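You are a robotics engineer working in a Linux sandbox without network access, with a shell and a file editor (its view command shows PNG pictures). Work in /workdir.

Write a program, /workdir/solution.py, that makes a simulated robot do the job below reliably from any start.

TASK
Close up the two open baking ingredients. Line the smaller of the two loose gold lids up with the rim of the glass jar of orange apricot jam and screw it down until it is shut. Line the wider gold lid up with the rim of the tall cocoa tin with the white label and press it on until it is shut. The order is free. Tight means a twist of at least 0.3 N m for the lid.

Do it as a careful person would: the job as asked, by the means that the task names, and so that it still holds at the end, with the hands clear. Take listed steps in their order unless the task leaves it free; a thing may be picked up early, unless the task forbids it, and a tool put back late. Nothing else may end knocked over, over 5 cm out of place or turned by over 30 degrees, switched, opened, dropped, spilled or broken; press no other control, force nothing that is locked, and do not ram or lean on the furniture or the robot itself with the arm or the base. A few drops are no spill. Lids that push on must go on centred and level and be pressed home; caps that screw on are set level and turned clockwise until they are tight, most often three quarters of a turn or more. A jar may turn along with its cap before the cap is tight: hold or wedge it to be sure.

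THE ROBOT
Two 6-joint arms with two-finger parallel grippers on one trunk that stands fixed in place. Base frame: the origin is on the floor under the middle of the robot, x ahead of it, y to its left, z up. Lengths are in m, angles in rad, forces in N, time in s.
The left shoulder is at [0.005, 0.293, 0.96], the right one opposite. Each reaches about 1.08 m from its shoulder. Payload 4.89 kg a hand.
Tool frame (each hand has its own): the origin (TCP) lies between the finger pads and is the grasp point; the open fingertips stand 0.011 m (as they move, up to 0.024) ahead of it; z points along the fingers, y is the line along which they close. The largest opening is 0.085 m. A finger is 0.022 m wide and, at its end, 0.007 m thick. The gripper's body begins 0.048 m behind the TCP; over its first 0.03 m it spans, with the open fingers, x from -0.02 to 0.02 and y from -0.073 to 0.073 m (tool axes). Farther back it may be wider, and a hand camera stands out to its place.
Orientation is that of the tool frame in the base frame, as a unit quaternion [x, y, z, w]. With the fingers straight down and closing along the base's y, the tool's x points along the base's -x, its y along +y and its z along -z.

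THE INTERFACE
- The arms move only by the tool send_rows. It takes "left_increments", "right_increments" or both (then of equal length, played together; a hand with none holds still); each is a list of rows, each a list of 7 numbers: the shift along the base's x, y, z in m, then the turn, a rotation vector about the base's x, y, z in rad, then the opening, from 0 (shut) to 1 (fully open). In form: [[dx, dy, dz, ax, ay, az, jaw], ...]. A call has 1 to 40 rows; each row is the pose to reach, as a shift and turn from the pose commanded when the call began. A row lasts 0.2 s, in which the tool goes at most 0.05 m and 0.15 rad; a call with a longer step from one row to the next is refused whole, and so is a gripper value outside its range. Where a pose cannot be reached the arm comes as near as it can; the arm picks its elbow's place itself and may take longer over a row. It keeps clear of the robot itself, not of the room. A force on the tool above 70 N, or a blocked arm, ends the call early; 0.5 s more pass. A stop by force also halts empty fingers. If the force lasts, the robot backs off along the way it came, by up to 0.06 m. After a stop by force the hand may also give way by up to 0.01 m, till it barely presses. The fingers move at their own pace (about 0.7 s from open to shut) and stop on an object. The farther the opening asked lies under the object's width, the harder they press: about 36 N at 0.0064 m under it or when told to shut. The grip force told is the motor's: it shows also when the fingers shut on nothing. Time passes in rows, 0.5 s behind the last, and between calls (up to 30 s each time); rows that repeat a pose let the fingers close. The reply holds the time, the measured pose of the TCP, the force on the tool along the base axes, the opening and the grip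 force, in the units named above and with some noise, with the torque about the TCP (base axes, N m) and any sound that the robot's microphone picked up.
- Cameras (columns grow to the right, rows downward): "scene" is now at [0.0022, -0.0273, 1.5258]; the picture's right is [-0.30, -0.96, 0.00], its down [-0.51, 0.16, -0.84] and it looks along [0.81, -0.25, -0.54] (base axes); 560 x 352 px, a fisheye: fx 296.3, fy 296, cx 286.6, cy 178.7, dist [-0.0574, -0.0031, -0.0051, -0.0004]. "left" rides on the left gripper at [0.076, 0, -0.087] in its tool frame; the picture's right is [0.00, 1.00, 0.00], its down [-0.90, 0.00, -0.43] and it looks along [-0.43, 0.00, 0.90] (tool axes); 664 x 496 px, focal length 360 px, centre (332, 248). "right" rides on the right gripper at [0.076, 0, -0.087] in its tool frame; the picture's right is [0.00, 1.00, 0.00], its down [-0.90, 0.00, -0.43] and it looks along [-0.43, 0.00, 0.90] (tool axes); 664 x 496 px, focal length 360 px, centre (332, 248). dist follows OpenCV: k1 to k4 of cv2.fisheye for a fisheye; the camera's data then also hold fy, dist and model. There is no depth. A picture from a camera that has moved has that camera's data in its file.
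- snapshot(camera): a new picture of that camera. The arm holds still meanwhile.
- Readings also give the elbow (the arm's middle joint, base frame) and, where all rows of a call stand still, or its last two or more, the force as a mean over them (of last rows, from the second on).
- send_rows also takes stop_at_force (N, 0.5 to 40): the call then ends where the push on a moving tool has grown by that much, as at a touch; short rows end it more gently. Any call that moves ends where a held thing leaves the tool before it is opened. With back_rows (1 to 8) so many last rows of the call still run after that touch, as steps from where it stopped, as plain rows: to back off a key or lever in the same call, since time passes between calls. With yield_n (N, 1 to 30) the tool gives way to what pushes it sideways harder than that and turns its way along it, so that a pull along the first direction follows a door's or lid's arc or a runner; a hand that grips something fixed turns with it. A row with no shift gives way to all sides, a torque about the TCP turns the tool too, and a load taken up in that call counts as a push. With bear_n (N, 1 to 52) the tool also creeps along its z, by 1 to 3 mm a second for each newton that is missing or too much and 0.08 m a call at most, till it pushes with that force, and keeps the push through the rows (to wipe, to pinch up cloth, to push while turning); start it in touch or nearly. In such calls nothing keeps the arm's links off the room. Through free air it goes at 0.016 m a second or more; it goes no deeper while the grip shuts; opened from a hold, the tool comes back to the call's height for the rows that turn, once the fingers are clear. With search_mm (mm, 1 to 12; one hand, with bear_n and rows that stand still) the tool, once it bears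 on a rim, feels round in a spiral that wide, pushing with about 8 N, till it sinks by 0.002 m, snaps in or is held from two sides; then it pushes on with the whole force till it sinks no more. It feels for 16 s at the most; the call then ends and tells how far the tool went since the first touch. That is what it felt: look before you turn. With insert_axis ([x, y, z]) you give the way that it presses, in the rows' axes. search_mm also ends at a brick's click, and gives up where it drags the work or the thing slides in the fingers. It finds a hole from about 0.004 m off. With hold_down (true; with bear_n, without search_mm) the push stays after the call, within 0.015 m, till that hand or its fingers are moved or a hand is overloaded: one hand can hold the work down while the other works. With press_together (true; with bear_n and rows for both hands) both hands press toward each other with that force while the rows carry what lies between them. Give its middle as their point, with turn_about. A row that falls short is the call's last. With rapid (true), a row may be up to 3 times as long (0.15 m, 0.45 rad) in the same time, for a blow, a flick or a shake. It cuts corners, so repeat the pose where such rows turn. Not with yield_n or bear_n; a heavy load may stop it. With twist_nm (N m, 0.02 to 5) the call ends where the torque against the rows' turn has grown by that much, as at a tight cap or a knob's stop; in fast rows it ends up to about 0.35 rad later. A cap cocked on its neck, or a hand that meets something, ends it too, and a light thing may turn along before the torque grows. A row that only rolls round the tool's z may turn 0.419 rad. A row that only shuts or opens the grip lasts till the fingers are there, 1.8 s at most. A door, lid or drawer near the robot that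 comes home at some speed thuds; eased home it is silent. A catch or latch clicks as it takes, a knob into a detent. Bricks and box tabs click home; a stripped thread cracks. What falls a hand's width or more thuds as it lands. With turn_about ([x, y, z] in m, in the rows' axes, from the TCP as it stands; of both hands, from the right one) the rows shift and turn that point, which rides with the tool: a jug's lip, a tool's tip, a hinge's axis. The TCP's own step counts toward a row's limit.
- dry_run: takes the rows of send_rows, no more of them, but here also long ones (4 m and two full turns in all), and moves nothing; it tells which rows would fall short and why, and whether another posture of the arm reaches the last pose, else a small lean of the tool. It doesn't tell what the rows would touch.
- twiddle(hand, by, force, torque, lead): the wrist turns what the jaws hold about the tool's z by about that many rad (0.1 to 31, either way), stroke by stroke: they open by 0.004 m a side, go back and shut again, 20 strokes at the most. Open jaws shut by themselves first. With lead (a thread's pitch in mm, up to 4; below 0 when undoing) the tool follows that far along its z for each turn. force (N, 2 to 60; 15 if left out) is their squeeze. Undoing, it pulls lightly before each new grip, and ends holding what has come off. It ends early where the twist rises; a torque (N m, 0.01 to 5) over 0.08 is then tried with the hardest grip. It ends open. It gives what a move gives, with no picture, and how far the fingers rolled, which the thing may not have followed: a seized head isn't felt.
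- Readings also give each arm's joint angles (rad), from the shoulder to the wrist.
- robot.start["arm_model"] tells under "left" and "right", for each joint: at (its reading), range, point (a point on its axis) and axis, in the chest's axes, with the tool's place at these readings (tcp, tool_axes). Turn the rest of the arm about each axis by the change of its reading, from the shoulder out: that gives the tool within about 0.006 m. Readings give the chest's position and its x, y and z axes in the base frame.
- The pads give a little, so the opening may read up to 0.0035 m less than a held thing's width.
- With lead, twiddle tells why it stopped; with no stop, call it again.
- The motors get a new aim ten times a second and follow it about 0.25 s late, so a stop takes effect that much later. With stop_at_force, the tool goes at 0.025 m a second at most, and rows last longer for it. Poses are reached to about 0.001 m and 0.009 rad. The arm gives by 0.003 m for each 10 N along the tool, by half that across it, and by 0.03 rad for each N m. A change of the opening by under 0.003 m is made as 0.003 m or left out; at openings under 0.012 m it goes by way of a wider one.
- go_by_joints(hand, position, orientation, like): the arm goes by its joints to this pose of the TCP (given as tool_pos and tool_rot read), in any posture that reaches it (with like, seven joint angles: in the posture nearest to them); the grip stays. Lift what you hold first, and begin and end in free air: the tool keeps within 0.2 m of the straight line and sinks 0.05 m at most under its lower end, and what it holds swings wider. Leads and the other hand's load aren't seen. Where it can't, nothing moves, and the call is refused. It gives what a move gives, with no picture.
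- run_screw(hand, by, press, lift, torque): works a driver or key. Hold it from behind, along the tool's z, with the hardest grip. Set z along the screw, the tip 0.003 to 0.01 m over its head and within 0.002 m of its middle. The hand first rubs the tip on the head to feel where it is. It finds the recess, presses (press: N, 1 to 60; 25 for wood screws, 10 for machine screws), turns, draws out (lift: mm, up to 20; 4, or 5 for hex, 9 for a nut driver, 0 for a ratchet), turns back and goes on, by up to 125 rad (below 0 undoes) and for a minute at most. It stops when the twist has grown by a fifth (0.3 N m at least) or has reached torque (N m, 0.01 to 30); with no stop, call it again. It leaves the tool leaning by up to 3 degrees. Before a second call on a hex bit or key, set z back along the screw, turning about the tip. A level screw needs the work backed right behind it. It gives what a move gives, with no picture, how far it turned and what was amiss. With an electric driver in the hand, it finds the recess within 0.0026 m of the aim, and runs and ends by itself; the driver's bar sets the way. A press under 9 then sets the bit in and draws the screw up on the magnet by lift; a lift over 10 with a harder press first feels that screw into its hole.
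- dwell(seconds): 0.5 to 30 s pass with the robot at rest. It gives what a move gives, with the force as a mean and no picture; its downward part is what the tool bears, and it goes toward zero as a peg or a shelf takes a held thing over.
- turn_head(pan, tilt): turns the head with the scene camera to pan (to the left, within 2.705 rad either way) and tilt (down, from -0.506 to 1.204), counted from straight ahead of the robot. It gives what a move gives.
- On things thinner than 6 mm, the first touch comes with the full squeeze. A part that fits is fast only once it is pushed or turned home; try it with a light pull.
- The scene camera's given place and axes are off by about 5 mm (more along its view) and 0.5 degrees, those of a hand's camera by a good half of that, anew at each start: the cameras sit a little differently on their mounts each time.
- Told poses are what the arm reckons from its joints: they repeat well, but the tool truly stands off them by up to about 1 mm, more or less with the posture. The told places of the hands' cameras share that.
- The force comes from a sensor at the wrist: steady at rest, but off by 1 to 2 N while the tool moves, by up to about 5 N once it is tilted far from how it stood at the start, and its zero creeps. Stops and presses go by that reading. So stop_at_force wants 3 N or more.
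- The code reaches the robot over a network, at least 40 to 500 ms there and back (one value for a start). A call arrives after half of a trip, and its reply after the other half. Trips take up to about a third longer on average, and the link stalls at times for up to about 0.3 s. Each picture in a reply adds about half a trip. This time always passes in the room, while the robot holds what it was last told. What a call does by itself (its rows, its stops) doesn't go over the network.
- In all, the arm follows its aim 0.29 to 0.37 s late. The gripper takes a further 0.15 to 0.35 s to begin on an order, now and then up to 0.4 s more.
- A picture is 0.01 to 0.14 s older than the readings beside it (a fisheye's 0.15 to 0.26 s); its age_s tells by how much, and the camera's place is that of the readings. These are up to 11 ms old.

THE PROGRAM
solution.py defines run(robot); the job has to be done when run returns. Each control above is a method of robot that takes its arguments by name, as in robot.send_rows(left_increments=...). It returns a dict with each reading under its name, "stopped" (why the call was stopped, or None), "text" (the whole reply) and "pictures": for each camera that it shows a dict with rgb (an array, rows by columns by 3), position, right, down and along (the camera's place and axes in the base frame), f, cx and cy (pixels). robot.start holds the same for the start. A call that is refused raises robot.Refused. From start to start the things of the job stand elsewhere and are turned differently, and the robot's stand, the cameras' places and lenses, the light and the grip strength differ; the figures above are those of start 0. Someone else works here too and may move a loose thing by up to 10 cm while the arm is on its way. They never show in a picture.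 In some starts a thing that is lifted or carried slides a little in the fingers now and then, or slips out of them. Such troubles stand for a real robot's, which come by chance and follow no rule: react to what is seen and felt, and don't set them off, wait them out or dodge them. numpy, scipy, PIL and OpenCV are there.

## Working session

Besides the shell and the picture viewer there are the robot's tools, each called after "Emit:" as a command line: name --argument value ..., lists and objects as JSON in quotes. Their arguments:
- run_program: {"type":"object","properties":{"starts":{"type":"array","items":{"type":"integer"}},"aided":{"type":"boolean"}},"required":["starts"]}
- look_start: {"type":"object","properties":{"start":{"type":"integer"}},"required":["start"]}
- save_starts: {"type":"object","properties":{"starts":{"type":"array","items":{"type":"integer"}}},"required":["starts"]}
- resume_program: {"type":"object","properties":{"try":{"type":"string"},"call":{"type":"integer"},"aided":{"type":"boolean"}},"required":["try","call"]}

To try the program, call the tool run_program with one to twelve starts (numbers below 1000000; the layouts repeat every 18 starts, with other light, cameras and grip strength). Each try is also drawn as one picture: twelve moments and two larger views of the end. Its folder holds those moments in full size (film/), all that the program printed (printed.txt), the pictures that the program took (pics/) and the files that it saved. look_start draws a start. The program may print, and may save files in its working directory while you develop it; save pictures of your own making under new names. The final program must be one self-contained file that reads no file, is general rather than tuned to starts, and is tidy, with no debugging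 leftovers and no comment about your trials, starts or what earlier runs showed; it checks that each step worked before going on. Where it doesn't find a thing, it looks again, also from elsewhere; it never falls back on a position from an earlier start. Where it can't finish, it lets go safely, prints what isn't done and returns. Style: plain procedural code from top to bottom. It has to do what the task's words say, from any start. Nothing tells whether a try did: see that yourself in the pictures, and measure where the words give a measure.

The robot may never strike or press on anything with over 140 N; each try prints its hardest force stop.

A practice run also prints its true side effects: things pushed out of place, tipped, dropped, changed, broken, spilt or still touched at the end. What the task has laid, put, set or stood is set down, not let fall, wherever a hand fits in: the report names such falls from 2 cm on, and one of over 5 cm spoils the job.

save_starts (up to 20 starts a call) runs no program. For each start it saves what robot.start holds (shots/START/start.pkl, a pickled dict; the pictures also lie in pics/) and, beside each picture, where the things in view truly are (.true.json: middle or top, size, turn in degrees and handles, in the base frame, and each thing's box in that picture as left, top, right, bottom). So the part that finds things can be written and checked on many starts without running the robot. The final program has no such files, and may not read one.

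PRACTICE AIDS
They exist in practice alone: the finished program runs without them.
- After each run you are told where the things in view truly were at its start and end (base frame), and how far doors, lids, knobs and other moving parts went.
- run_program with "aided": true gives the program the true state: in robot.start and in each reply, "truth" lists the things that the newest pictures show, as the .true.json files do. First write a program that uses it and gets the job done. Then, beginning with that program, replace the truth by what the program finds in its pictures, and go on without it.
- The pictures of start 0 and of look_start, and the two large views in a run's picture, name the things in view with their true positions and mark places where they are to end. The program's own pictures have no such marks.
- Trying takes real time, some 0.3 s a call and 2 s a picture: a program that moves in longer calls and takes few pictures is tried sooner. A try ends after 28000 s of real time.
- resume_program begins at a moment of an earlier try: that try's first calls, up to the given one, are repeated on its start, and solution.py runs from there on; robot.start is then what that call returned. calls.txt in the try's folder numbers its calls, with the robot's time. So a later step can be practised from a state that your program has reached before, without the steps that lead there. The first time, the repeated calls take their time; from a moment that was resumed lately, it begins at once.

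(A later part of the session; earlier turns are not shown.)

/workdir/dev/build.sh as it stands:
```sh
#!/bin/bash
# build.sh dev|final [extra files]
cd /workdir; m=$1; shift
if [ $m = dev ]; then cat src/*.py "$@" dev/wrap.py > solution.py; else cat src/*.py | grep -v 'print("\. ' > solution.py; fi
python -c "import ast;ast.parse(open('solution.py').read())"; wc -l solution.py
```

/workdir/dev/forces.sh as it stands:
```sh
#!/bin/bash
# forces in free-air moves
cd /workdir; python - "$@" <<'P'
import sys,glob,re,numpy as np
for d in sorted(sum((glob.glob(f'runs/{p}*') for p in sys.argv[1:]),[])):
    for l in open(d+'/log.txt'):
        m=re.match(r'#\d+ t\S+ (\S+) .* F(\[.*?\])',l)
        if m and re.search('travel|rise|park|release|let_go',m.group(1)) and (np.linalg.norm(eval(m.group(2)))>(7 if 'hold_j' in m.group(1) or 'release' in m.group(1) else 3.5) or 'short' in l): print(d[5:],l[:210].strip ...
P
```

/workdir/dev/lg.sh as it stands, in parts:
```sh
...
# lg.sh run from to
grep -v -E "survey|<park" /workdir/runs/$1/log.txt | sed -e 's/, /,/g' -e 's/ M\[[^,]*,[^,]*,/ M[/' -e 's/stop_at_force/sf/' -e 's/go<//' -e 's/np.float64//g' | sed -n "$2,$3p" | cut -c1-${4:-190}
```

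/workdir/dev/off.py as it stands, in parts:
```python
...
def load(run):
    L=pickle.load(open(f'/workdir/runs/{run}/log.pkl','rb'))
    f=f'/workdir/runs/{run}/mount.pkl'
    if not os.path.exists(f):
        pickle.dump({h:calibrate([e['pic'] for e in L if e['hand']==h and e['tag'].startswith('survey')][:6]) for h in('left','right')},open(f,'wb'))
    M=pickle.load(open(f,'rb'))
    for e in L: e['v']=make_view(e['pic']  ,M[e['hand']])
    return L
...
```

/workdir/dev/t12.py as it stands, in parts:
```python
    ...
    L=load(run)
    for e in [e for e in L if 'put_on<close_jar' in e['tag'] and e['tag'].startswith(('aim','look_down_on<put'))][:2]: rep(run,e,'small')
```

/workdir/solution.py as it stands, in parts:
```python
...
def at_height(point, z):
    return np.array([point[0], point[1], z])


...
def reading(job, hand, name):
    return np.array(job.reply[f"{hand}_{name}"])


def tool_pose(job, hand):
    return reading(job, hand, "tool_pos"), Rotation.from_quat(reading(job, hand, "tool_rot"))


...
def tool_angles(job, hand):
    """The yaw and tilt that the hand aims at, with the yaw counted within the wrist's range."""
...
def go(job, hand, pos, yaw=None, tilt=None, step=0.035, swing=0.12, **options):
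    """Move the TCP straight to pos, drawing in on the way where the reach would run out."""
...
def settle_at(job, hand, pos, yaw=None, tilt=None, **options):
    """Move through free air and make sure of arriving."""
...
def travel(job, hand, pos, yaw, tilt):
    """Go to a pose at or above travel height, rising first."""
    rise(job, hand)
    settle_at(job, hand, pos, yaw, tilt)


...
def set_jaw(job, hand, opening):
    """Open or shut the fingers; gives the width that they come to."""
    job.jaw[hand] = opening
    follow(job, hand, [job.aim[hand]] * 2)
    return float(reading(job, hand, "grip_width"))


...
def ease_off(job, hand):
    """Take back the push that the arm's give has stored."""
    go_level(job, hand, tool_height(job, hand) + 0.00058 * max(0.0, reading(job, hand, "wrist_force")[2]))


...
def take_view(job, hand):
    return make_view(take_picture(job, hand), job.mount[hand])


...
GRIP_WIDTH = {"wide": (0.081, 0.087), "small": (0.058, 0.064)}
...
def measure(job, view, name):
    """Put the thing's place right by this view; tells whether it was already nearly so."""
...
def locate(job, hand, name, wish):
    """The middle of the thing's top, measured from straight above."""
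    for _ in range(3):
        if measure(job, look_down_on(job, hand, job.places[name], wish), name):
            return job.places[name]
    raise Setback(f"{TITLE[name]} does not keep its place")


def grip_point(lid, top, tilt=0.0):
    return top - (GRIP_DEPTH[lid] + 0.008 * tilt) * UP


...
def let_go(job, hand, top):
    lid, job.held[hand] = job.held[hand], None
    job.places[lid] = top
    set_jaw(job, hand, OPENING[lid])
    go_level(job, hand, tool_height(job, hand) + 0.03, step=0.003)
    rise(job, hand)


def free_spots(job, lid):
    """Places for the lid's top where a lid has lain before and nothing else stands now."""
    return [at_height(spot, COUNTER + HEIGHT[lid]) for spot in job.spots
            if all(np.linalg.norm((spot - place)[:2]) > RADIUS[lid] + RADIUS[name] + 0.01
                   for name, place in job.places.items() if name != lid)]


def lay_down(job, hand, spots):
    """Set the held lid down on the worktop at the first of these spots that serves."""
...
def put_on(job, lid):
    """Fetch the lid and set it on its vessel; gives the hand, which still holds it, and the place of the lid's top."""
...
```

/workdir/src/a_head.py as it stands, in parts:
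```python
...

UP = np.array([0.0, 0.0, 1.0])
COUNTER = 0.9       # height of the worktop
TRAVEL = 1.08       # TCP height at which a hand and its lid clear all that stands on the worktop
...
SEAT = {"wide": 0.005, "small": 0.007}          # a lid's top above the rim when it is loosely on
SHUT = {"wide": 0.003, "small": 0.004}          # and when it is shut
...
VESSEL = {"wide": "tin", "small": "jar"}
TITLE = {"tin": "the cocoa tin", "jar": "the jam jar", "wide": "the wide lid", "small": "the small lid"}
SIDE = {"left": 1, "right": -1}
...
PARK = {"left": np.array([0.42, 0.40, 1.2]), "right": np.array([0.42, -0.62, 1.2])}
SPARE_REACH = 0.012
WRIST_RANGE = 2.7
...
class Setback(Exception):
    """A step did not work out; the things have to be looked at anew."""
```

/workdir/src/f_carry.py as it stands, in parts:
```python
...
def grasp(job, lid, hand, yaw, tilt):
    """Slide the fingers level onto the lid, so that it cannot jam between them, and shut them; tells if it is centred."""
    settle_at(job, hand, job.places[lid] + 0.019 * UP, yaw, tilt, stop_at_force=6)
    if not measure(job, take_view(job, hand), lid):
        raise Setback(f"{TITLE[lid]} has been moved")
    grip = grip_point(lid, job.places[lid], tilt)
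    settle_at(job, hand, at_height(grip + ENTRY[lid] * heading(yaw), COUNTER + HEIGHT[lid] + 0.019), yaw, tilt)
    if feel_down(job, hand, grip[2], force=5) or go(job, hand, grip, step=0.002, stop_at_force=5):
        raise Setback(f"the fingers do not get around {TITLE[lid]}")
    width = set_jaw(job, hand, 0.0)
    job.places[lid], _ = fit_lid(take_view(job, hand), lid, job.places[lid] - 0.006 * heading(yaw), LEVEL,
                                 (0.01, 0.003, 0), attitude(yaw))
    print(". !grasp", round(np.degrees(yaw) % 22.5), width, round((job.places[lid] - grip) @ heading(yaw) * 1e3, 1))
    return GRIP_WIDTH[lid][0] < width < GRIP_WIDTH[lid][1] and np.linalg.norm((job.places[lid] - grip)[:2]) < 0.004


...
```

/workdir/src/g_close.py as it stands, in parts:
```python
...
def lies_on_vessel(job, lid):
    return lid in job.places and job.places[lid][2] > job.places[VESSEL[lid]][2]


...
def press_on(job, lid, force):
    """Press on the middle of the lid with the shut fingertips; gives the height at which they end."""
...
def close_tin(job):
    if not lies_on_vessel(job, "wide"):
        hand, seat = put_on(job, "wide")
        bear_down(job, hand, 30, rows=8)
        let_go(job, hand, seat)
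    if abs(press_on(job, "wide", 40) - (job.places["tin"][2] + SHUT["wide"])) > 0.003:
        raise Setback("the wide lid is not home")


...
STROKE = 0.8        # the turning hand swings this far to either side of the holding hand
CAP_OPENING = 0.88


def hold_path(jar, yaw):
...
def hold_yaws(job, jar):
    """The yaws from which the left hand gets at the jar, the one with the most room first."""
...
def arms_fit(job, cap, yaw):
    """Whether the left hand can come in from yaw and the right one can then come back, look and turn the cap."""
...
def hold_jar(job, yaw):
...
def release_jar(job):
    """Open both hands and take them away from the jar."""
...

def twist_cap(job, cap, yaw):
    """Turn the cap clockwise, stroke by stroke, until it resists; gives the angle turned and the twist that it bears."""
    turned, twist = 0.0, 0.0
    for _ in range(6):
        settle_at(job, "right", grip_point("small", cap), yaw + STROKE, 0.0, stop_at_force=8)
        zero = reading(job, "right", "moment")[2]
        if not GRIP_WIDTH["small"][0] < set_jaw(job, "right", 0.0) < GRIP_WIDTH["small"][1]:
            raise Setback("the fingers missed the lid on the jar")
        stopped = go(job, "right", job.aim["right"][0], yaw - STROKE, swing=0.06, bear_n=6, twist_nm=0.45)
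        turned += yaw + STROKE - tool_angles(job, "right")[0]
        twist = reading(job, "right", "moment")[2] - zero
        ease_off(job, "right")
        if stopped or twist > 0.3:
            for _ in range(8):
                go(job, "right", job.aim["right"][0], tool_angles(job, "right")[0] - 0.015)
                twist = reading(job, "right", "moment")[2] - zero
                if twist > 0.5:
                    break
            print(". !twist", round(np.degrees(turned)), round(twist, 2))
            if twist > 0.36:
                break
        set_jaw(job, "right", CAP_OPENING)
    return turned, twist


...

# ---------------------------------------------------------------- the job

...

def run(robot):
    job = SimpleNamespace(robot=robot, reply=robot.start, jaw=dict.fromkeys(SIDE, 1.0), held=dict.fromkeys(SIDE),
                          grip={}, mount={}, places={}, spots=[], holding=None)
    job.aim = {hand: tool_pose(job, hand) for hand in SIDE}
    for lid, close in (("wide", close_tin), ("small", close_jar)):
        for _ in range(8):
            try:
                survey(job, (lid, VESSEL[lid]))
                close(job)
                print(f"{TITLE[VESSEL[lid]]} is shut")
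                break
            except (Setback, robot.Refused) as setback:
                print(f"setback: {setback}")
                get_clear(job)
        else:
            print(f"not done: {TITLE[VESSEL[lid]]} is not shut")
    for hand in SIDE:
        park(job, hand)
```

Emit:
run_program --starts '[36,37,38,39,40,41,42,43,44,45,46,47]' --aided true

```text
start 36: the program ran to its end; ended at 353 s after 149 calls; force stops 0; side effects: none; picture: runs/022_start36/film.png
truly, at the start (base frame, m): apricot jam jar middle [0.775, -0.369, 0.951], turned 165.0 degrees; cocoa tin middle [0.78, 0.02, 0.963], turned -90.0 degrees
truly, at the end (base frame, m): apricot jam jar middle [0.776, -0.367, 0.951], turned 165.0 degrees; cocoa tin middle [0.779, 0.02, 0.963], turned -90.0 degrees
truly, parts that move: top drawer slides from 0 (shut) to 475 (open) mm: 0 at the start, 0 to 0 on the way, 0 at the end; second drawer slides from 0 (shut) to 475 (open) mm: 0 at the start, 0 to 0 on the way, 0 at the end; left middle cupboard door turns from 0 (shut) to 108 (open) degrees: 0 at the start, 0 to 0 on the way, 0 at the end
grasp 12 0.084 -0.3; grip [ 0.4 -0.1 -3.8] 0.0; seated 0 2.1 [0.  0.3]; pressed 1.0291; the cocoa tin is shut; grasp 7 0.0604 0.1; grip [-0.   0.   5.4] 0.0; seated 0 -0.7 [-0.3 -0.3]; hold -30; twist 265 0.52; the jam jar is shut

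start 37: the program ran to its end; ended at 324 s after 150 calls; force stops 0; side effects: none; picture: runs/022_start37/film.png
truly, at the start (base frame, m): apricot jam jar middle [0.598, -0.276, 0.951], turned -135.0 degrees; cocoa tin middle [0.563, -0.157, 0.963], turned 131.0 degrees; lid middle [0.63, 0.13, 0.909], turned -90.0 degrees; lid middle [0.62, -0.04, 0.907], turned -90.0 degrees
truly, at the end (base frame, m): apricot jam jar middle [0.597, -0.274, 0.951], turned -135.0 degrees; cocoa tin middle [0.563, -0.158, 0.963], turned 132.0 degrees; lid middle [0.597, -0.274, 1.0], turned -40.0 degrees
truly, parts that move: top drawer slides from 0 (shut) to 475 (open) mm: 0 at the start, 0 to 0 on the way, 0 at the end; second drawer slides from 0 (shut) to 475 (open) mm: 0 at the start, 0 to 0 on the way, 0 at the end; left middle cupboard door turns from 0 (shut) to 108 (open) degrees: 0 at the start, 0 to 0 on the way, 0 at the end; right middle cupboard door turns from 0 (shut) to 108 (open) degrees: 0 at the start, 0 to 0 on the way, 0 at the end
grasp 15 0.0847 -0.0; grip [ 0.1 -0.1 -3.7] 0.0; seated 0 -0.7 [0.4 0.3]; pressed 1.0285; the cocoa tin is shut; grasp 16 0.0612 0.5; grip [-0.3  0.6  5.2] 0.0; seated 0 -1.1 [0.3 0. ]; hold 10; twist 274 0.51; the jam jar is shut

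start 38: the program ran to its end; ended at 370 s after 146 calls; force stops 0; side effects: none; picture: runs/022_start38/film.png
truly, at the start (base frame, m): apricot jam jar middle [0.641, -0.208, 0.951], turned -17.0 degrees; cocoa tin middle [0.73, -0.03, 0.963], turned -90.0 degrees; lid middle [0.62, -0.09, 0.907], turned -90.0 degrees; teaspoon middle [0.834, -0.099, 0.942], turned 23.0 degrees; fruit cake middle [0.936, -0.25, 0.93]; cake tin middle [0.935, -0.25, 0.937], turned -90.0 degrees; small bowl middle [0.872, -0.083, 0.925], turned -90.0 degrees; lid middle [0.63, 0.08, 0.909], turned -90.0 degrees
truly, at the end (base frame, m): apricot jam jar middle [0.64, -0.207, 0.951], turned -17.0 degrees; cocoa tin middle [0.728, -0.03, 0.963], turned -89.0 degrees
truly, parts that move: top drawer slides from 0 (shut) to 475 (open) mm: 0 at the start, 0 to 0 on the way, 0 at the end; second drawer slides from 0 (shut) to 475 (open) mm: 0 at the start, 0 to 0 on the way, 0 at the end; left middle cupboard door turns from 0 (shut) to 108 (open) degrees: 0 at the start, 0 to 0 on the way, 0 at the end
grasp 17 0.0852 -0.9; grip [ 0.7  0.7 -3. ] 0.0; seated 0 -0.9 [-0.1 -0.1]; pressed 1.0281; the cocoa tin is shut; grasp 5 0.0612 0.3; grip [-0.2  0.2  5.8] 0.0; seated 0 -0.7 [ 0.2 -0.1]; hold -25; twist 274 0.52; the jam jar is shut

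start 39: the program ran to its end; ended at 375 s after 154 calls; force stops 0; side effects: none; picture: runs/022_start39/film.png
truly, at the start (base frame, m): apricot jam jar middle [0.776, -0.223, 0.951], turned -69.0 degrees; cocoa tin middle [0.78, 0.02, 0.963], turned -90.0 degrees; lid middle [0.68, 0.13, 0.909], turned -90.0 degrees; lid middle [0.67, -0.04, 0.907], turned -90.0 degrees
truly, at the end (base frame, m): apricot jam jar middle [0.777, -0.223, 0.951], turned -69.0 degrees; cocoa tin middle [0.78, 0.02, 0.963], turned -90.0 degrees
truly, parts that move: top drawer slides from 0 (shut) to 475 (open) mm: 0 at the start, 0 to 0 on the way, 0 at the end; second drawer slides from 0 (shut) to 475 (open) mm: 0 at the start, 0 to 0 on the way, 0 at the end; left middle cupboard door turns from 0 (shut) to 108 (open) degrees: 0 at the start, 0 to 0 on the way, 0 at the end
grasp 12 0.084 -0.3; grip [ 0.5 -0.3 -3.7] 0.0; seated 0 -0.5 [0.3 0.3]; pressed 1.0279; the cocoa tin is shut; grasp 7 0.0605 0.3; grip [-0.2 -0.6  5.7] 0.0; seated 0 -1.0 [ 0.3 -0.5]; hold -25; twist 274 0.38; the jam jar is shut

start 40: the program ran to its end; ended at 376 s after 165 calls; force stops 0; side effects: none; picture: runs/022_start40/film.png
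truly, at the start (base frame, m): apricot jam jar middle [0.824, -0.192, 0.951], turned -14.0 degrees; cocoa tin middle [0.83, 0.02, 0.963], turned -90.0 degrees; lid middle [0.72, -0.04, 0.907], turned -90.0 degrees
truly, at the end (base frame, m): apricot jam jar middle [0.824, -0.193, 0.951], turned -13.0 degrees; cocoa tin middle [0.83, 0.021, 0.963], turned -91.0 degrees
truly, parts that move: top drawer slides from 0 (shut) to 475 (open) mm: 0 at the start, 0 to 0 on the way, 0 at the end; second drawer slides from 0 (shut) to 475 (open) mm: 0 at the start, 0 to 0 on the way, 0 at the end; left middle cupboard door turns from 0 (shut) to 108 (open) degrees: 0 at the start, 0 to 0 on the way, 0 at the end
grasp 18 0.0852 -7.0; grasp 7 0.0849 -0.6; grip [ 0.6  1.1 -2.1] -0.18; seated 0 -0.9 [-0.1 -0.3]; pressed 1.0272; the cocoa tin is shut; grasp 10 0.0609 0.4; grip [-0.1  0.5  5.7] 0.0; seated 0 -0.8 [0.5 0.2]; hold -25; twist 261 0.52; the jam jar is shut

start 41: the program ran to its end; ended at 358 s after 163 calls; force stops 0; side effects: none; picture: runs/022_start41/film.png
truly, at the start (base frame, m): apricot jam jar middle [0.77, -0.224, 0.951], turned 151.0 degrees; cocoa tin middle [0.78, -0.03, 0.963], turned -90.0 degrees; lid middle [0.67, -0.09, 0.907], turned -90.0 degrees; lid middle [0.68, 0.08, 0.909], turned -90.0 degrees
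truly, at the end (base frame, m): apricot jam jar middle [0.77, -0.223, 0.951], turned 151.0 degrees; cocoa tin middle [0.779, -0.03, 0.963], turned -91.0 degrees
truly, parts that move: top drawer slides from 0 (shut) to 475 (open) mm: 0 at the start, 0 to 0 on the way, 0 at the end; second drawer slides from 0 (shut) to 475 (open) mm: 0 at the start, 0 to 0 on the way, 0 at the end; left middle cupboard door turns from 0 (shut) to 108 (open) degrees: 0 at the start, 0 to 0 on the way, 0 at the end
grasp 21 0.0851 -11.4; grasp 9 0.0843 0.0; grip [ 0.2  0.  -3.7] 0.0; seated 0 -1.0 [0.1 0.2]; pressed 1.0286; the cocoa tin is shut; grasp 9 0.0605 0.1; grip [-0.  -0.2  5.7] 0.0; seated 0 -0.8 [0.1 0.2]; hold -25; twist 262 0.54; the jam jar is shut

start 42: the program ran to its end; ended at 467 s after 204 calls; force stops 0; side effects: none; picture: runs/022_start42/film.png
truly, at the start (base frame, m): apricot jam jar middle [0.787, -0.227, 0.951], turned 155.0 degrees; cocoa tin middle [0.78, -0.03, 0.963], turned -90.0 degrees; lid middle [0.67, -0.09, 0.907], turned -90.0 degrees; lid middle [0.68, 0.08, 0.909], turned -90.0 degrees
truly, at the end (base frame, m): apricot jam jar middle [0.787, -0.23, 0.951], turned 154.0 degrees; cocoa tin middle [0.779, -0.03, 0.963], turned -90.0 degrees
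truly, parts that move: top drawer slides from 0 (shut) to 475 (open) mm: 0 at the start, 0 to 0 on the way, 0 at the end; second drawer slides from 0 (shut) to 475 (open) mm: 0 at the start, 0 to 0 on the way, 0 at the end; left middle cupboard door turns from 0 (shut) to 108 (open) degrees: 0 at the start, 0 to 0 on the way, 0 at the end
grasp 15 0.0848 -0.2; grip [ 0.7 -0.3 -3.4] 0.0; seated 0 -0.7 [ 0.3 -0. ]; pressed 1.0287; the cocoa tin is shut; grasp 9 0.0604 0.4; grip [-0.6 -0.1  5.7] 0.0; slid [-1.  -0.4  0.9] 0.64; slid [-1.3 -1.  -5.8] 0.67; setback: the small lid needs a new grip; grasp 21 0.06 0.5; grip [-0.4 -0.3  5.6] 0.0; slid [-1.2 -0.8  2.6] 0.35; seated 0 -2.3 [ 0.6 -0. ]; hold -25; twist 261 0.52; the jam jar is shut

start 43: the program ran to its end; ended at 406 s after 153 calls; force stops 0; side effects: none; picture: runs/022_start43/film.png
truly, at the start (base frame, m): apricot jam jar middle [0.631, -0.337, 0.951], turned 178.0 degrees; cocoa tin middle [0.83, -0.03, 0.963], turned -90.0 degrees; lid middle [0.73, 0.08, 0.909], turned -90.0 degrees
truly, at the end (base frame, m): apricot jam jar middle [0.63, -0.336, 0.951], turned 178.0 degrees; cocoa tin middle [0.83, -0.03, 0.963], turned -90.0 degrees; lid middle [0.63, -0.336, 1.0], turned -22.0 degrees
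truly, parts that move: top drawer slides from 0 (shut) to 475 (open) mm: 0 at the start, 0 to 0 on the way, 0 at the end; second drawer slides from 0 (shut) to 475 (open) mm: 0 at the start, 0 to 0 on the way, 0 at the end; left middle cupboard door turns from 0 (shut) to 108 (open) degrees: 0 at the start, 0 to 0 on the way, 0 at the end; right middle cupboard door turns from 0 (shut) to 108 (open) degrees: 0 at the start, 0 to 0 on the way, 0 at the end
grasp 13 0.0844 -0.3; grip [ 0.5 -0.2 -2.3] -0.18; seated 0 -0.9 [0.2 0.1]; pressed 1.0274; the cocoa tin is shut; grasp 8 0.0604 0.2; grip [-0.3  0.   5.2] 0.0; seated 0 -0.5 [-0.3 -0.3]; hold -25; twist 274 0.51; the jam jar is shut

start 44: the program ran to its end; ended at 404 s after 152 calls; force stops 0; side effects: none; picture: runs/022_start44/film.png
truly, at the start (base frame, m): apricot jam jar middle [0.665, -0.203, 0.951], turned -22.0 degrees; cocoa tin middle [0.73, 0.02, 0.963], turned -90.0 degrees; lid middle [0.63, 0.13, 0.909], turned -90.0 degrees; lid middle [0.62, -0.04, 0.907], turned -90.0 degrees
truly, at the end (base frame, m): apricot jam jar middle [0.665, -0.203, 0.951], turned -22.0 degrees; cocoa tin middle [0.729, 0.02, 0.963], turned -90.0 degrees
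truly, parts that move: top drawer slides from 0 (shut) to 475 (open) mm: 0 at the start, 0 to 0 on the way, 0 at the end; second drawer slides from 0 (shut) to 475 (open) mm: 0 at the start, 0 to 0 on the way, 0 at the end; left middle cupboard door turns from 0 (shut) to 108 (open) degrees: 0 at the start, 0 to 0 on the way, 0 at the end
grasp 10 0.084 -0.1; grip [ 0.3 -0.4 -3.8] 0.0; seated 0 -0.7 [ 0.  -0.1]; pressed 1.0284; the cocoa tin is shut; grasp 9 0.0605 -0.1; grip [-0.2  0.3  5.5] 0.0; seated 0 -0.7 [-0.1  0.2]; hold -25; twist 275 0.48; the jam jar is shut

start 45: the program ran to its end; ended at 347 s after 161 calls; force stops 0; side effects: none; picture: runs/022_start45/film.png
truly, at the start (base frame, m): apricot jam jar middle [0.702, -0.208, 0.951], turned 104.0 degrees; cocoa tin middle [0.78, -0.03, 0.963], turned -90.0 degrees; lid middle [0.68, 0.08, 0.909], turned -90.0 degrees; lid middle [0.67, -0.09, 0.907], turned -90.0 degrees
truly, at the end (base frame, m): apricot jam jar middle [0.702, -0.207, 0.951], turned 103.0 degrees; cocoa tin middle [0.78, -0.03, 0.963], turned -90.0 degrees
truly, parts that move: top drawer slides from 0 (shut) to 475 (open) mm: 0 at the start, 0 to 0 on the way, 0 at the end; second drawer slides from 0 (shut) to 475 (open) mm: 0 at the start, 0 to 0 on the way, 0 at the end; left middle cupboard door turns from 0 (shut) to 108 (open) degrees: 0 at the start, 0 to 0 on the way, 0 at the end
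grasp 21 0.0853 -9.9; grasp 9 0.0845 -0.1; grip [-0.   0.5 -3.5] 0.0; seated 0 -3.1 [-0.2  0.2]; pressed 1.0277; the cocoa tin is shut; grasp 9 0.0611 0.3; grip [-0.8 -0.3  5.2] 0.0; seated 0 -2.0 [ 0.1 -0.1]; hold -25; twist 260 0.52; the jam jar is shut

start 46: the program ran to its end; ended at 672 s after 305 calls; force stops 0; side effects: none; picture: runs/022_start46/film.png
truly, at the start (base frame, m): apricot jam jar middle [0.649, -0.259, 0.951], turned -13.0 degrees; cocoa tin middle [0.837, -0.158, 0.963], turned -113.0 degrees
truly, at the end (base frame, m): apricot jam jar middle [0.648, -0.259, 0.951], turned -13.0 degrees; cocoa tin middle [0.837, -0.158, 0.963], turned -113.0 degrees
truly, parts that move: top drawer slides from 0 (shut) to 475 (open) mm: 0 at the start, 0 to 0 on the way, 0 at the end; second drawer slides from 0 (shut) to 475 (open) mm: 0 at the start, 0 to 0 on the way, 0 at the end; left middle cupboard door turns from 0 (shut) to 108 (open) degrees: 0 at the start, 0 to 0 on the way, 0 at the end
grasp 11 0.084 -0.1; grip [ 1.  -0.  -2.6] -0.18; slid [ 0.6  0.1 -9. ] 0.6; slid [  0.1   0.1 -15.3] 0.35; setback: the wide lid needs a new grip; grasp 11 0.084 -0.1; grip [ 0.5  0.1 -1.8] -0.18; slid [  0.1  -0.2 -11.9] 0.63; setback: the wide lid needs a new grip; grasp 11 0.084 -0.1; grip [ 0.6  0.2 -1.7] -0.18; seated 0 -1.0 [-0.   0.3]; pressed 1.0286; the cocoa tin is shut; grasp 12 0.0607 0.4; grip [-0.4  0.5  5.8] 0.0; slid [-0.4  0.3  0.1] 0.62; slid [-0.4  0.2 -4.8] 0.6; setback: the small lid needs a new grip; grasp 12 0.06 0.4; grip [-0.5  0.3  5.4] 0.0; seated 0 -0.6 [-0.2 -0.5]; hold -25; twist 261 0.52; the jam jar is shut

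start 47: the program ran to its end; ended at 367 s after 159 calls; force stops 0; side effects: none; picture: runs/022_start47/film.png
truly, at the start (base frame, m): apricot jam jar middle [0.802, -0.341, 0.951], turned -149.0 degrees; cocoa tin middle [0.78, 0.07, 0.963], turned -90.0 degrees; lid middle [0.67, 0.01, 0.907], turned -90.0 degrees; lid middle [0.68, 0.18, 0.909], turned -90.0 degrees
truly, at the end (base frame, m): apricot jam jar middle [0.802, -0.34, 0.951], turned -151.0 degrees; cocoa tin middle [0.779, 0.07, 0.963], turned -90.0 degrees
truly, parts that move: top drawer slides from 0 (shut) to 475 (open) mm: 0 at the start, 0 to 0 on the way, 0 at the end; second drawer slides from 0 (shut) to 475 (open) mm: 0 at the start, 0 to 0 on the way, 0 at the end; left middle cupboard door turns from 0 (shut) to 108 (open) degrees: 0 at the start, 0 to 0 on the way, 0 at the end; right cupboard drawer slides from 0 (shut) to 475 (open) mm: 0 at the start, 0 to 0 on the way, 0 at the end
grasp 16 0.0851 -0.7; grip [ 0.4  0.9 -3.4] 0.0; slid [ 1.1  0.5 -5.9] 0.53; seated 0 -1.2 [ 0.6 -0.2]; pressed 1.0285; the cocoa tin is shut; grasp 6 0.0611 0.1; grip [-0.   0.4  5.7] 0.0; seated 0 -1.4 [0.  0.6]; hold -25; twist 260 0.54; the jam jar is shut
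```

```bash
cd /workdir && for s in 39 44; do grep -E "twist_cap|hold_jar|release" runs/022_start$s/log.txt | sed -e 's/, /,/g' -e 's/stop_at_force/sf/' -e 's/<close_jar//' | cut -c1-200 | sed -n '4,40p' | tail -22; echo; done; dev/forces.sh 022 | awk '{c[$1]++} c[$1]<4'
```

```text
#133 t325.3 go<twist_cap r bear_n=6,twist_nm=0.45 p[0.777,-0.2229,1.0149] F[-4.2,-0.4,6.4] M[0.14,-0.35,0.06] w0.06/21.4 
#134 t326.6 go<go_level<ease_off<twist_cap r  p[0.777,-0.2229,1.0149] F[-1.6,0.0,1.3] M[0.12,-0.17,-0.01] w0.06/21.3 
#135 t328.5 set_jaw<twist_cap r  p[0.777,-0.2228,1.0149] F[0.2,0.2,0.2] M[-0.02,0.02,0.0] w0.0751/0.0 
#136 t332.4 go<settle_at<twist_cap r sf=8 p[0.7775,-0.2228,1.0153] F[-0.6,-0.2,0.2] M[0.02,-0.07,0.0] w0.0751/0.0 
#137 t335.0 set_jaw<twist_cap r  p[0.7772,-0.2222,1.0155] F[0.1,0.0,0.3] M[0.02,0.03,0.02] w0.0612/21.7 
#138 t342.4 go<twist_cap r bear_n=6,twist_nm=0.45 p[0.7771,-0.223,1.0145] F[-1.4,-1.2,6.5] M[0.09,0.09,0.38] w0.0612/21.3 
#139 t343.7 go<go_level<ease_off<twist_cap r  p[0.7773,-0.223,1.0146] F[-2.6,-1.4,1.1] M[0.09,0.08,0.41] w0.0612/21.7 
#140 t345.0 go<twist_cap r  p[0.7773,-0.2231,1.0146] F[-1.0,-1.4,0.6] M[0.13,-0.01,0.41] w0.0612/21.7 
#141 t346.3 go<twist_cap r  p[0.7774,-0.223,1.0146] F[-0.9,-0.7,0.9] M[0.09,-0.25,0.43] w0.0612/21.5 
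#142 t347.8 go<twist_cap r  p[0.7771,-0.2229,1.0146] F[-2.6,-0.5,1.0] M[0.02,-0.12,0.42] w0.0612/22.5 
#143 t349.1 go<twist_cap r  p[0.7773,-0.2231,1.0146] F[-2.0,-1.1,0.4] M[0.06,-0.08,0.44] w0.0612/21.2 
#144 t350.4 go<twist_cap r  p[0.7773,-0.2229,1.0146] F[-3.1,-2.0,0.2] M[0.07,0.0,0.42] w0.0612/21.8 
#145 t351.8 go<twist_cap r  p[0.7771,-0.223,1.0146] F[-1.6,-1.6,0.3] M[0.05,-0.02,0.44] w0.0612/21.8 
#146 t353.1 go<twist_cap r  p[0.7772,-0.2232,1.0145] F[-1.7,-1.6,0.1] M[0.05,-0.07,0.42] w0.0612/22.3 
#147 t354.4 go<twist_cap r  p[0.7771,-0.2229,1.0145] F[-2.0,-1.2,0.3] M[0.09,-0.1,0.38] w0.0612/21.7 
#148 t356.3 set_jaw<release_jar r  p[0.7778,-0.2228,1.0145] F[0.0,-0.3,-0.1] M[0.02,-0.02,0.0] w0.0751/0.0 
#149 t358.2 go<go_level<rise<travel<park<release_jar r  p[0.7779,-0.2229,1.0801] F[0.3,-0.2,0.2] M[0.03,0.03,-0.01] w0.0751/0.2 
#150 t362.5 go<settle_at<travel<park<release_jar<clo r  p[0.4201,-0.6191,1.2003] F[-0.3,-0.1,0.3] M[0.02,-0.04,0.0] w0.0751/0.0 
#151 t364.4 set_jaw<release_jar l  p[0.771,-0.2192,0.9561] F[-2.3,-1.1,0.4] M[0.11,-0.11,0.2] w0.0852/0.0 
#152 t367.7 go<release_jar l  p[0.7023,-0.1876,0.9559] F[-2.0,-2.3,-0.1] M[0.19,-0.13,0.34] w0.0852/0.1 
#153 t370.1 go<release_jar l  p[0.7025,-0.1874,1.1504] F[-1.7,-1.1,-0.6] M[0.04,-0.18,0.16] w0.0852/0.0 
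#154 t375.1 go<settle_at<travel<park<release_jar<clo l  p[0.4197,0.3999,1.1997] F[-0.5,-0.3,0.7] M[0.04,-0.08,-0.03] w0.0852/0.0 

#131 t350.5 go<go_level<ease_off<twist_cap r  p[0.6646,-0.2026,1.0143] F[0.7,-6.4,0.0] M[-0.08,0.05,0.06] w0.06/22.2 
#132 t353.4 set_jaw<twist_cap r  p[0.6645,-0.2032,1.0142] F[-0.1,-0.3,0.0] M[0.04,-0.01,0.02] w0.0752/0.2 
#133 t357.5 go<settle_at<twist_cap r sf=8 p[0.6647,-0.2004,1.0159] F[0.1,0.4,-0.3] M[-0.06,0.02,0.01] w0.0752/0.0 
#134 t359.0 go<settle_at<twist_cap r sf=8 p[0.6649,-0.2014,1.0158] F[-0.3,0.8,-0.1] M[-0.11,-0.03,0.01] w0.0752/0.1 
#135 t361.0 set_jaw<twist_cap r  p[0.665,-0.2019,1.0161] F[0.6,0.6,-0.3] M[-0.16,0.05,0.01] w0.0612/23.2 
#136 t368.6 go<twist_cap r bear_n=6,twist_nm=0.45 p[0.6644,-0.2022,1.015] F[-2.8,-3.6,6.0] M[-0.11,0.09,0.36] w0.0612/22.7 
#137 t370.0 go<go_level<ease_off<twist_cap r  p[0.6645,-0.2021,1.0151] F[-1.1,-3.2,0.3] M[-0.1,0.07,0.35] w0.0612/22.5 
#138 t371.5 go<twist_cap r  p[0.6645,-0.202,1.0151] F[-1.6,-2.8,0.0] M[-0.1,0.05,0.4] w0.0612/23.2 
#139 t373.0 go<twist_cap r  p[0.6644,-0.2021,1.015] F[-3.2,-2.2,0.3] M[-0.06,0.09,0.41] w0.0612/22.6 
#140 t374.4 go<twist_cap r  p[0.6643,-0.2017,1.0151] F[-1.9,-2.8,0.0] M[0.01,0.02,0.38] w0.0612/22.7 
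#141 t375.9 go<twist_cap r  p[0.6644,-0.2017,1.0151] F[-2.4,-1.4,0.8] M[-0.01,-0.03,0.42] w0.0612/22.7 
#142 t377.5 go<twist_cap r  p[0.6642,-0.2019,1.015] F[-2.8,-1.4,0.1] M[-0.11,0.2,0.43] w0.0612/22.5 
#143 t378.9 go<twist_cap r  p[0.6644,-0.2019,1.015] F[-2.1,-1.3,1.1] M[-0.01,0.08,0.46] w0.0612/22.7 
#144 t380.4 go<twist_cap r  p[0.6645,-0.2019,1.015] F[-1.9,-1.4,0.2] M[-0.02,0.11,0.44] w0.0612/23.0 
#145 t382.0 go<twist_cap r  p[0.6645,-0.2019,1.015] F[-2.2,-1.0,0.7] M[-0.06,0.1,0.49] w0.0612/22.5 
#146 t384.1 set_jaw<release_jar r  p[0.6655,-0.2016,1.0149] F[0.6,0.1,-0.3] M[-0.01,0.08,0.01] w0.0752/0.0 
#147 t386.1 go<go_level<rise<travel<park<release_jar r  p[0.6649,-0.2017,1.0804] F[-0.1,0.4,-0.3] M[-0.05,-0.01,-0.01] w0.0752/0.1 
#148 t390.4 go<settle_at<travel<park<release_jar<clo r  p[0.42,-0.6197,1.2005] F[-0.1,0.3,-0.7] M[-0.04,-0.01,0.0] w0.0752/0.1 
#149 t392.6 set_jaw<release_jar l  p[0.6578,-0.1994,0.9559] F[-0.7,-3.6,-1.0] M[0.21,-0.23,0.39] w0.0853/0.1 
#150 t395.8 go<release_jar l  p[0.5902,-0.1676,0.9561] F[0.1,-4.2,-1.9] M[0.22,-0.29,0.42] w0.0853/0.1 
#151 t398.5 go<release_jar l  p[0.5894,-0.168,1.15] F[-0.3,-4.0,-2.2] M[0.19,-0.35,0.39] w0.0853/0.0 
#152 t403.3 go<settle_at<travel<park<release_jar<clo l  p[0.4196,0.3996,1.1999] F[-0.1,-0.9,0.1] M[0.12,-0.03,0.0] w0.0853/0.0 
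```

```bash
cd /workdir && cat > dev/t25.py <<'E'
import sys, glob, pickle, json, numpy as np, re
ref = {}
for d in sorted(sum((glob.glob(f'runs/{p}*') for p in sys.argv[1:]), [])):
    try: log = pickle.load(open(d + '/log.pkl', 'rb'))
    except Exception: continue
    s = int(d.split('start')[1])
    if len(log) < 12: continue
    t = log[11]['truth']
    ref.setdefault(s % 18, {}).setdefault(' '.join('%.2f,%.2f' % tuple(t[n]['centre'][:2]) if n in t else '-' for n in ('wide', 'small', 'tin', 'jar')), set()).add(s)
for k in sorted(ref): print(k, {a: sorted(b) for a, b in ref[k].items()})
E
python dev/t25.py 014 019 020 021 022
```

```text
0 {'0.68,0.13 0.67,-0.04 0.78,0.02 0.78,-0.37': [0, 18, 36]}
1 {'0.63,0.13 0.62,-0.04 0.56,-0.16 0.60,-0.28': [1, 19, 37]}
2 {'0.63,0.08 0.62,-0.09 0.73,-0.03 0.64,-0.21': [2, 20, 38]}
3 {'0.68,0.13 0.67,-0.04 0.78,0.02 0.78,-0.22': [3, 39]}
4 {'0.73,0.13 0.72,-0.04 0.83,0.02 0.82,-0.19': [4, 22, 40]}
5 {'0.68,0.08 0.67,-0.09 0.78,-0.03 0.77,-0.22': [5, 41]}
6 {'0.68,0.08 0.67,-0.09 0.78,-0.03 0.79,-0.23': [6, 42]}
7 {'0.73,0.08 0.72,-0.09 0.83,-0.03 0.63,-0.34': [7, 25, 43]}
8 {'0.63,0.13 0.62,-0.04 0.73,0.02 0.67,-0.20': [8, 44]}
9 {'0.68,0.08 0.67,-0.09 0.78,-0.03 0.70,-0.21': [9, 45]}
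10 {'0.73,0.13 0.72,-0.04 0.84,-0.16 0.65,-0.26': [10, 28, 46]}
11 {'0.68,0.18 0.67,0.01 0.78,0.07 0.80,-0.34': [11, 47]}
12 {'0.68,0.08 0.67,-0.09 0.76,-0.04 0.68,-0.41': [12, 30]}
13 {'0.73,0.13 0.72,-0.04 0.73,0.23 0.66,-0.34': [13, 31]}
14 {'0.63,0.13 0.62,-0.04 0.73,0.02 0.59,-0.15': [14, 32]}
15 {'0.68,0.13 0.67,-0.04 0.74,-0.17 0.70,-0.29': [15, 33]}
16 {'0.73,0.13 0.72,-0.04 0.80,-0.10 0.65,-0.14': [16, 34]}
17 {'0.68,0.13 0.67,-0.04 0.78,0.02 0.68,-0.26': [17, 35]}
```

```bash
cd /workdir && python - <<'E'
def sub(f, a, b):
    s = open(f).read(); assert s.count(a) == 1, (f, a, s.count(a)); open(f, 'w').write(s.replace(a, b))
def between(f, a, b, new):
    s = open(f).read(); i = s.index(a); j = s.index(b, i) if b else len(s); open(f, 'w').write(s[:i] + new + s[j:])
sub('src/a_head.py', 'SPARE_REACH = 0.012', '''REST = {"left": np.array([0.58, 0.12, 1.25]), "right": np.array([0.58, -0.28, 1.25])}
SPARE_REACH = 0.012''')
sub('src/g_close.py', '''    if abs(press_on(job, "wide", 40) - (job.places["tin"][2] + SHUT["wide"])) > 0.003:
        raise Setback("the wide lid is not home")
''', '''    proud = press_on(job, "wide", 40) - job.places["tin"][2]
    if abs(proud - SHUT["wide"]) > 0.003:
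        raise Setback("the wide lid is not home")
    print(f"the cocoa tin is shut: its lid's top is {proud * 1000:.1f} mm above the rim")
''')
sub('src/g_close.py', 'CAP_OPENING = 0.88', '''CAP_OPENING = 0.88
TIGHT = 0.35        # twist that has to be read, with a margin for the sensor's noise
LEAST_TURN = 2.5    # a cap that binds sooner is cocked''')
between('src/g_close.py', 'def twist_cap', '# ---------------------------------------------------------------- the job', '''def grip_cap(job, cap, yaw):
    set_jaw(job, "right", CAP_OPENING)
    settle_at(job, "right", grip_point("small", cap), yaw, 0.0, stop_at_force=8)
    unloaded = reading(job, "right", "moment")[2]
    if not GRIP_WIDTH["small"][0] < set_jaw(job, "right", 0.0) < GRIP_WIDTH["small"][1]:
        raise Setback("the fingers missed the lid on the jar")
    return unloaded


def twist_cap(job, cap, yaw):
    """Turn the cap clockwise, stroke by stroke, until it resists; gives the greatest twist that it bore."""
    twist = 0.0
    for _ in range(6):
        unloaded = grip_cap(job, cap, yaw + STROKE)
        stopped = go(job, "right", job.aim["right"][0], yaw - STROKE, swing=0.06, bear_n=6, twist_nm=0.45)
        job.turned += yaw + STROKE - tool_angles(job, "right")[0]
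        ease_off(job, "right")
        if stopped or reading(job, "right", "moment")[2] - unloaded > 0.25:
            for _ in range(8):
                go(job, "right", job.aim["right"][0], tool_angles(job, "right")[0] - 0.015)
                twist = max(twist, reading(job, "right", "moment")[2] - unloaded)
                if twist > 0.5:
                    break
            if twist > TIGHT:
                break
    return twist


def close_jar(job):
    if not lies_on_vessel(job, "small"):
        let_go(job, *put_on(job, "small"))
        job.turned = 0.0
    job.jaw["right"] = CAP_OPENING
    cap = locate(job, "right", "small", 0.0)
    job.places["jar"] = at_height(cap, job.places["jar"][2])
    yaw = next((yaw for yaw in hold_yaws(job, cap) if arms_fit(job, cap, yaw)), None)
    if yaw is None:
        raise Setback("the left hand cannot get at the jar")
    print(". !hold", round(np.degrees(yaw)))
    lookout = job.aim["right"][0], *tool_angles(job, "right")
    hold_jar(job, yaw)
    travel(job, "right", *lookout)
    measure(job, take_view(job, "right"), "small")
    cap = at_height(job.places["small"], job.places["jar"][2] + SEAT["small"])
    travel(job, "right", at_height(cap, TRAVEL), yaw + STROKE, 0.0)
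    twist = twist_cap(job, cap, yaw)
    release_jar(job)
    if twist <= TIGHT or job.turned < LEAST_TURN:
        raise Setback("the small lid does not screw down")
    print(f"the jam jar is shut: its lid turned {np.degrees(job.turned):.0f} degrees and bore {twist:.2f} N m")


''')
between('src/g_close.py', 'def run(robot)', None, '''def attempt(job, step, *arguments):
    """Run a step; tells whether it went through."""
    try:
        step(job, *arguments)
    except (Setback, job.robot.Refused) as setback:
        print(f"setback: {setback}")
        return False
    return True


def empty_hands(job):
    for hand in SIDE:
        if job.held[hand]:
            lay_down(job, hand, free_spots(job, job.held[hand]))


def run(robot):
    job = SimpleNamespace(robot=robot, reply=robot.start, jaw=dict.fromkeys(SIDE, 1.0), held=dict.fromkeys(SIDE),
                          grip={}, mount={}, places={}, spots=[], holding=None, turned=0.0)
    job.aim = {hand: tool_pose(job, hand) for hand in SIDE}
    for lid, close in (("wide", close_tin), ("small", close_jar)):
        for _ in range(ATTEMPTS):
            if attempt(job, survey, (lid, VESSEL[lid])) and attempt(job, close):
                break
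            attempt(job, get_clear)
        else:
            attempt(job, empty_hands)
            print(f"not done: {TITLE[VESSEL[lid]]} is not shut")
    for hand in SIDE:
        attempt(job, travel, hand, REST[hand], 0.0, 0.0)
''')
sub('src/a_head.py', 'UP = np.array([0.0, 0.0, 1.0])', 'ATTEMPTS = 12       # for each lid\nUP = np.array([0.0, 0.0, 1.0])')
E
dev/build.sh final && python -m pyflakes solution.py; cp solution.py dev/final_v1.py
```

```text
923 solution.py
python3.13: No module named pyflakes
```

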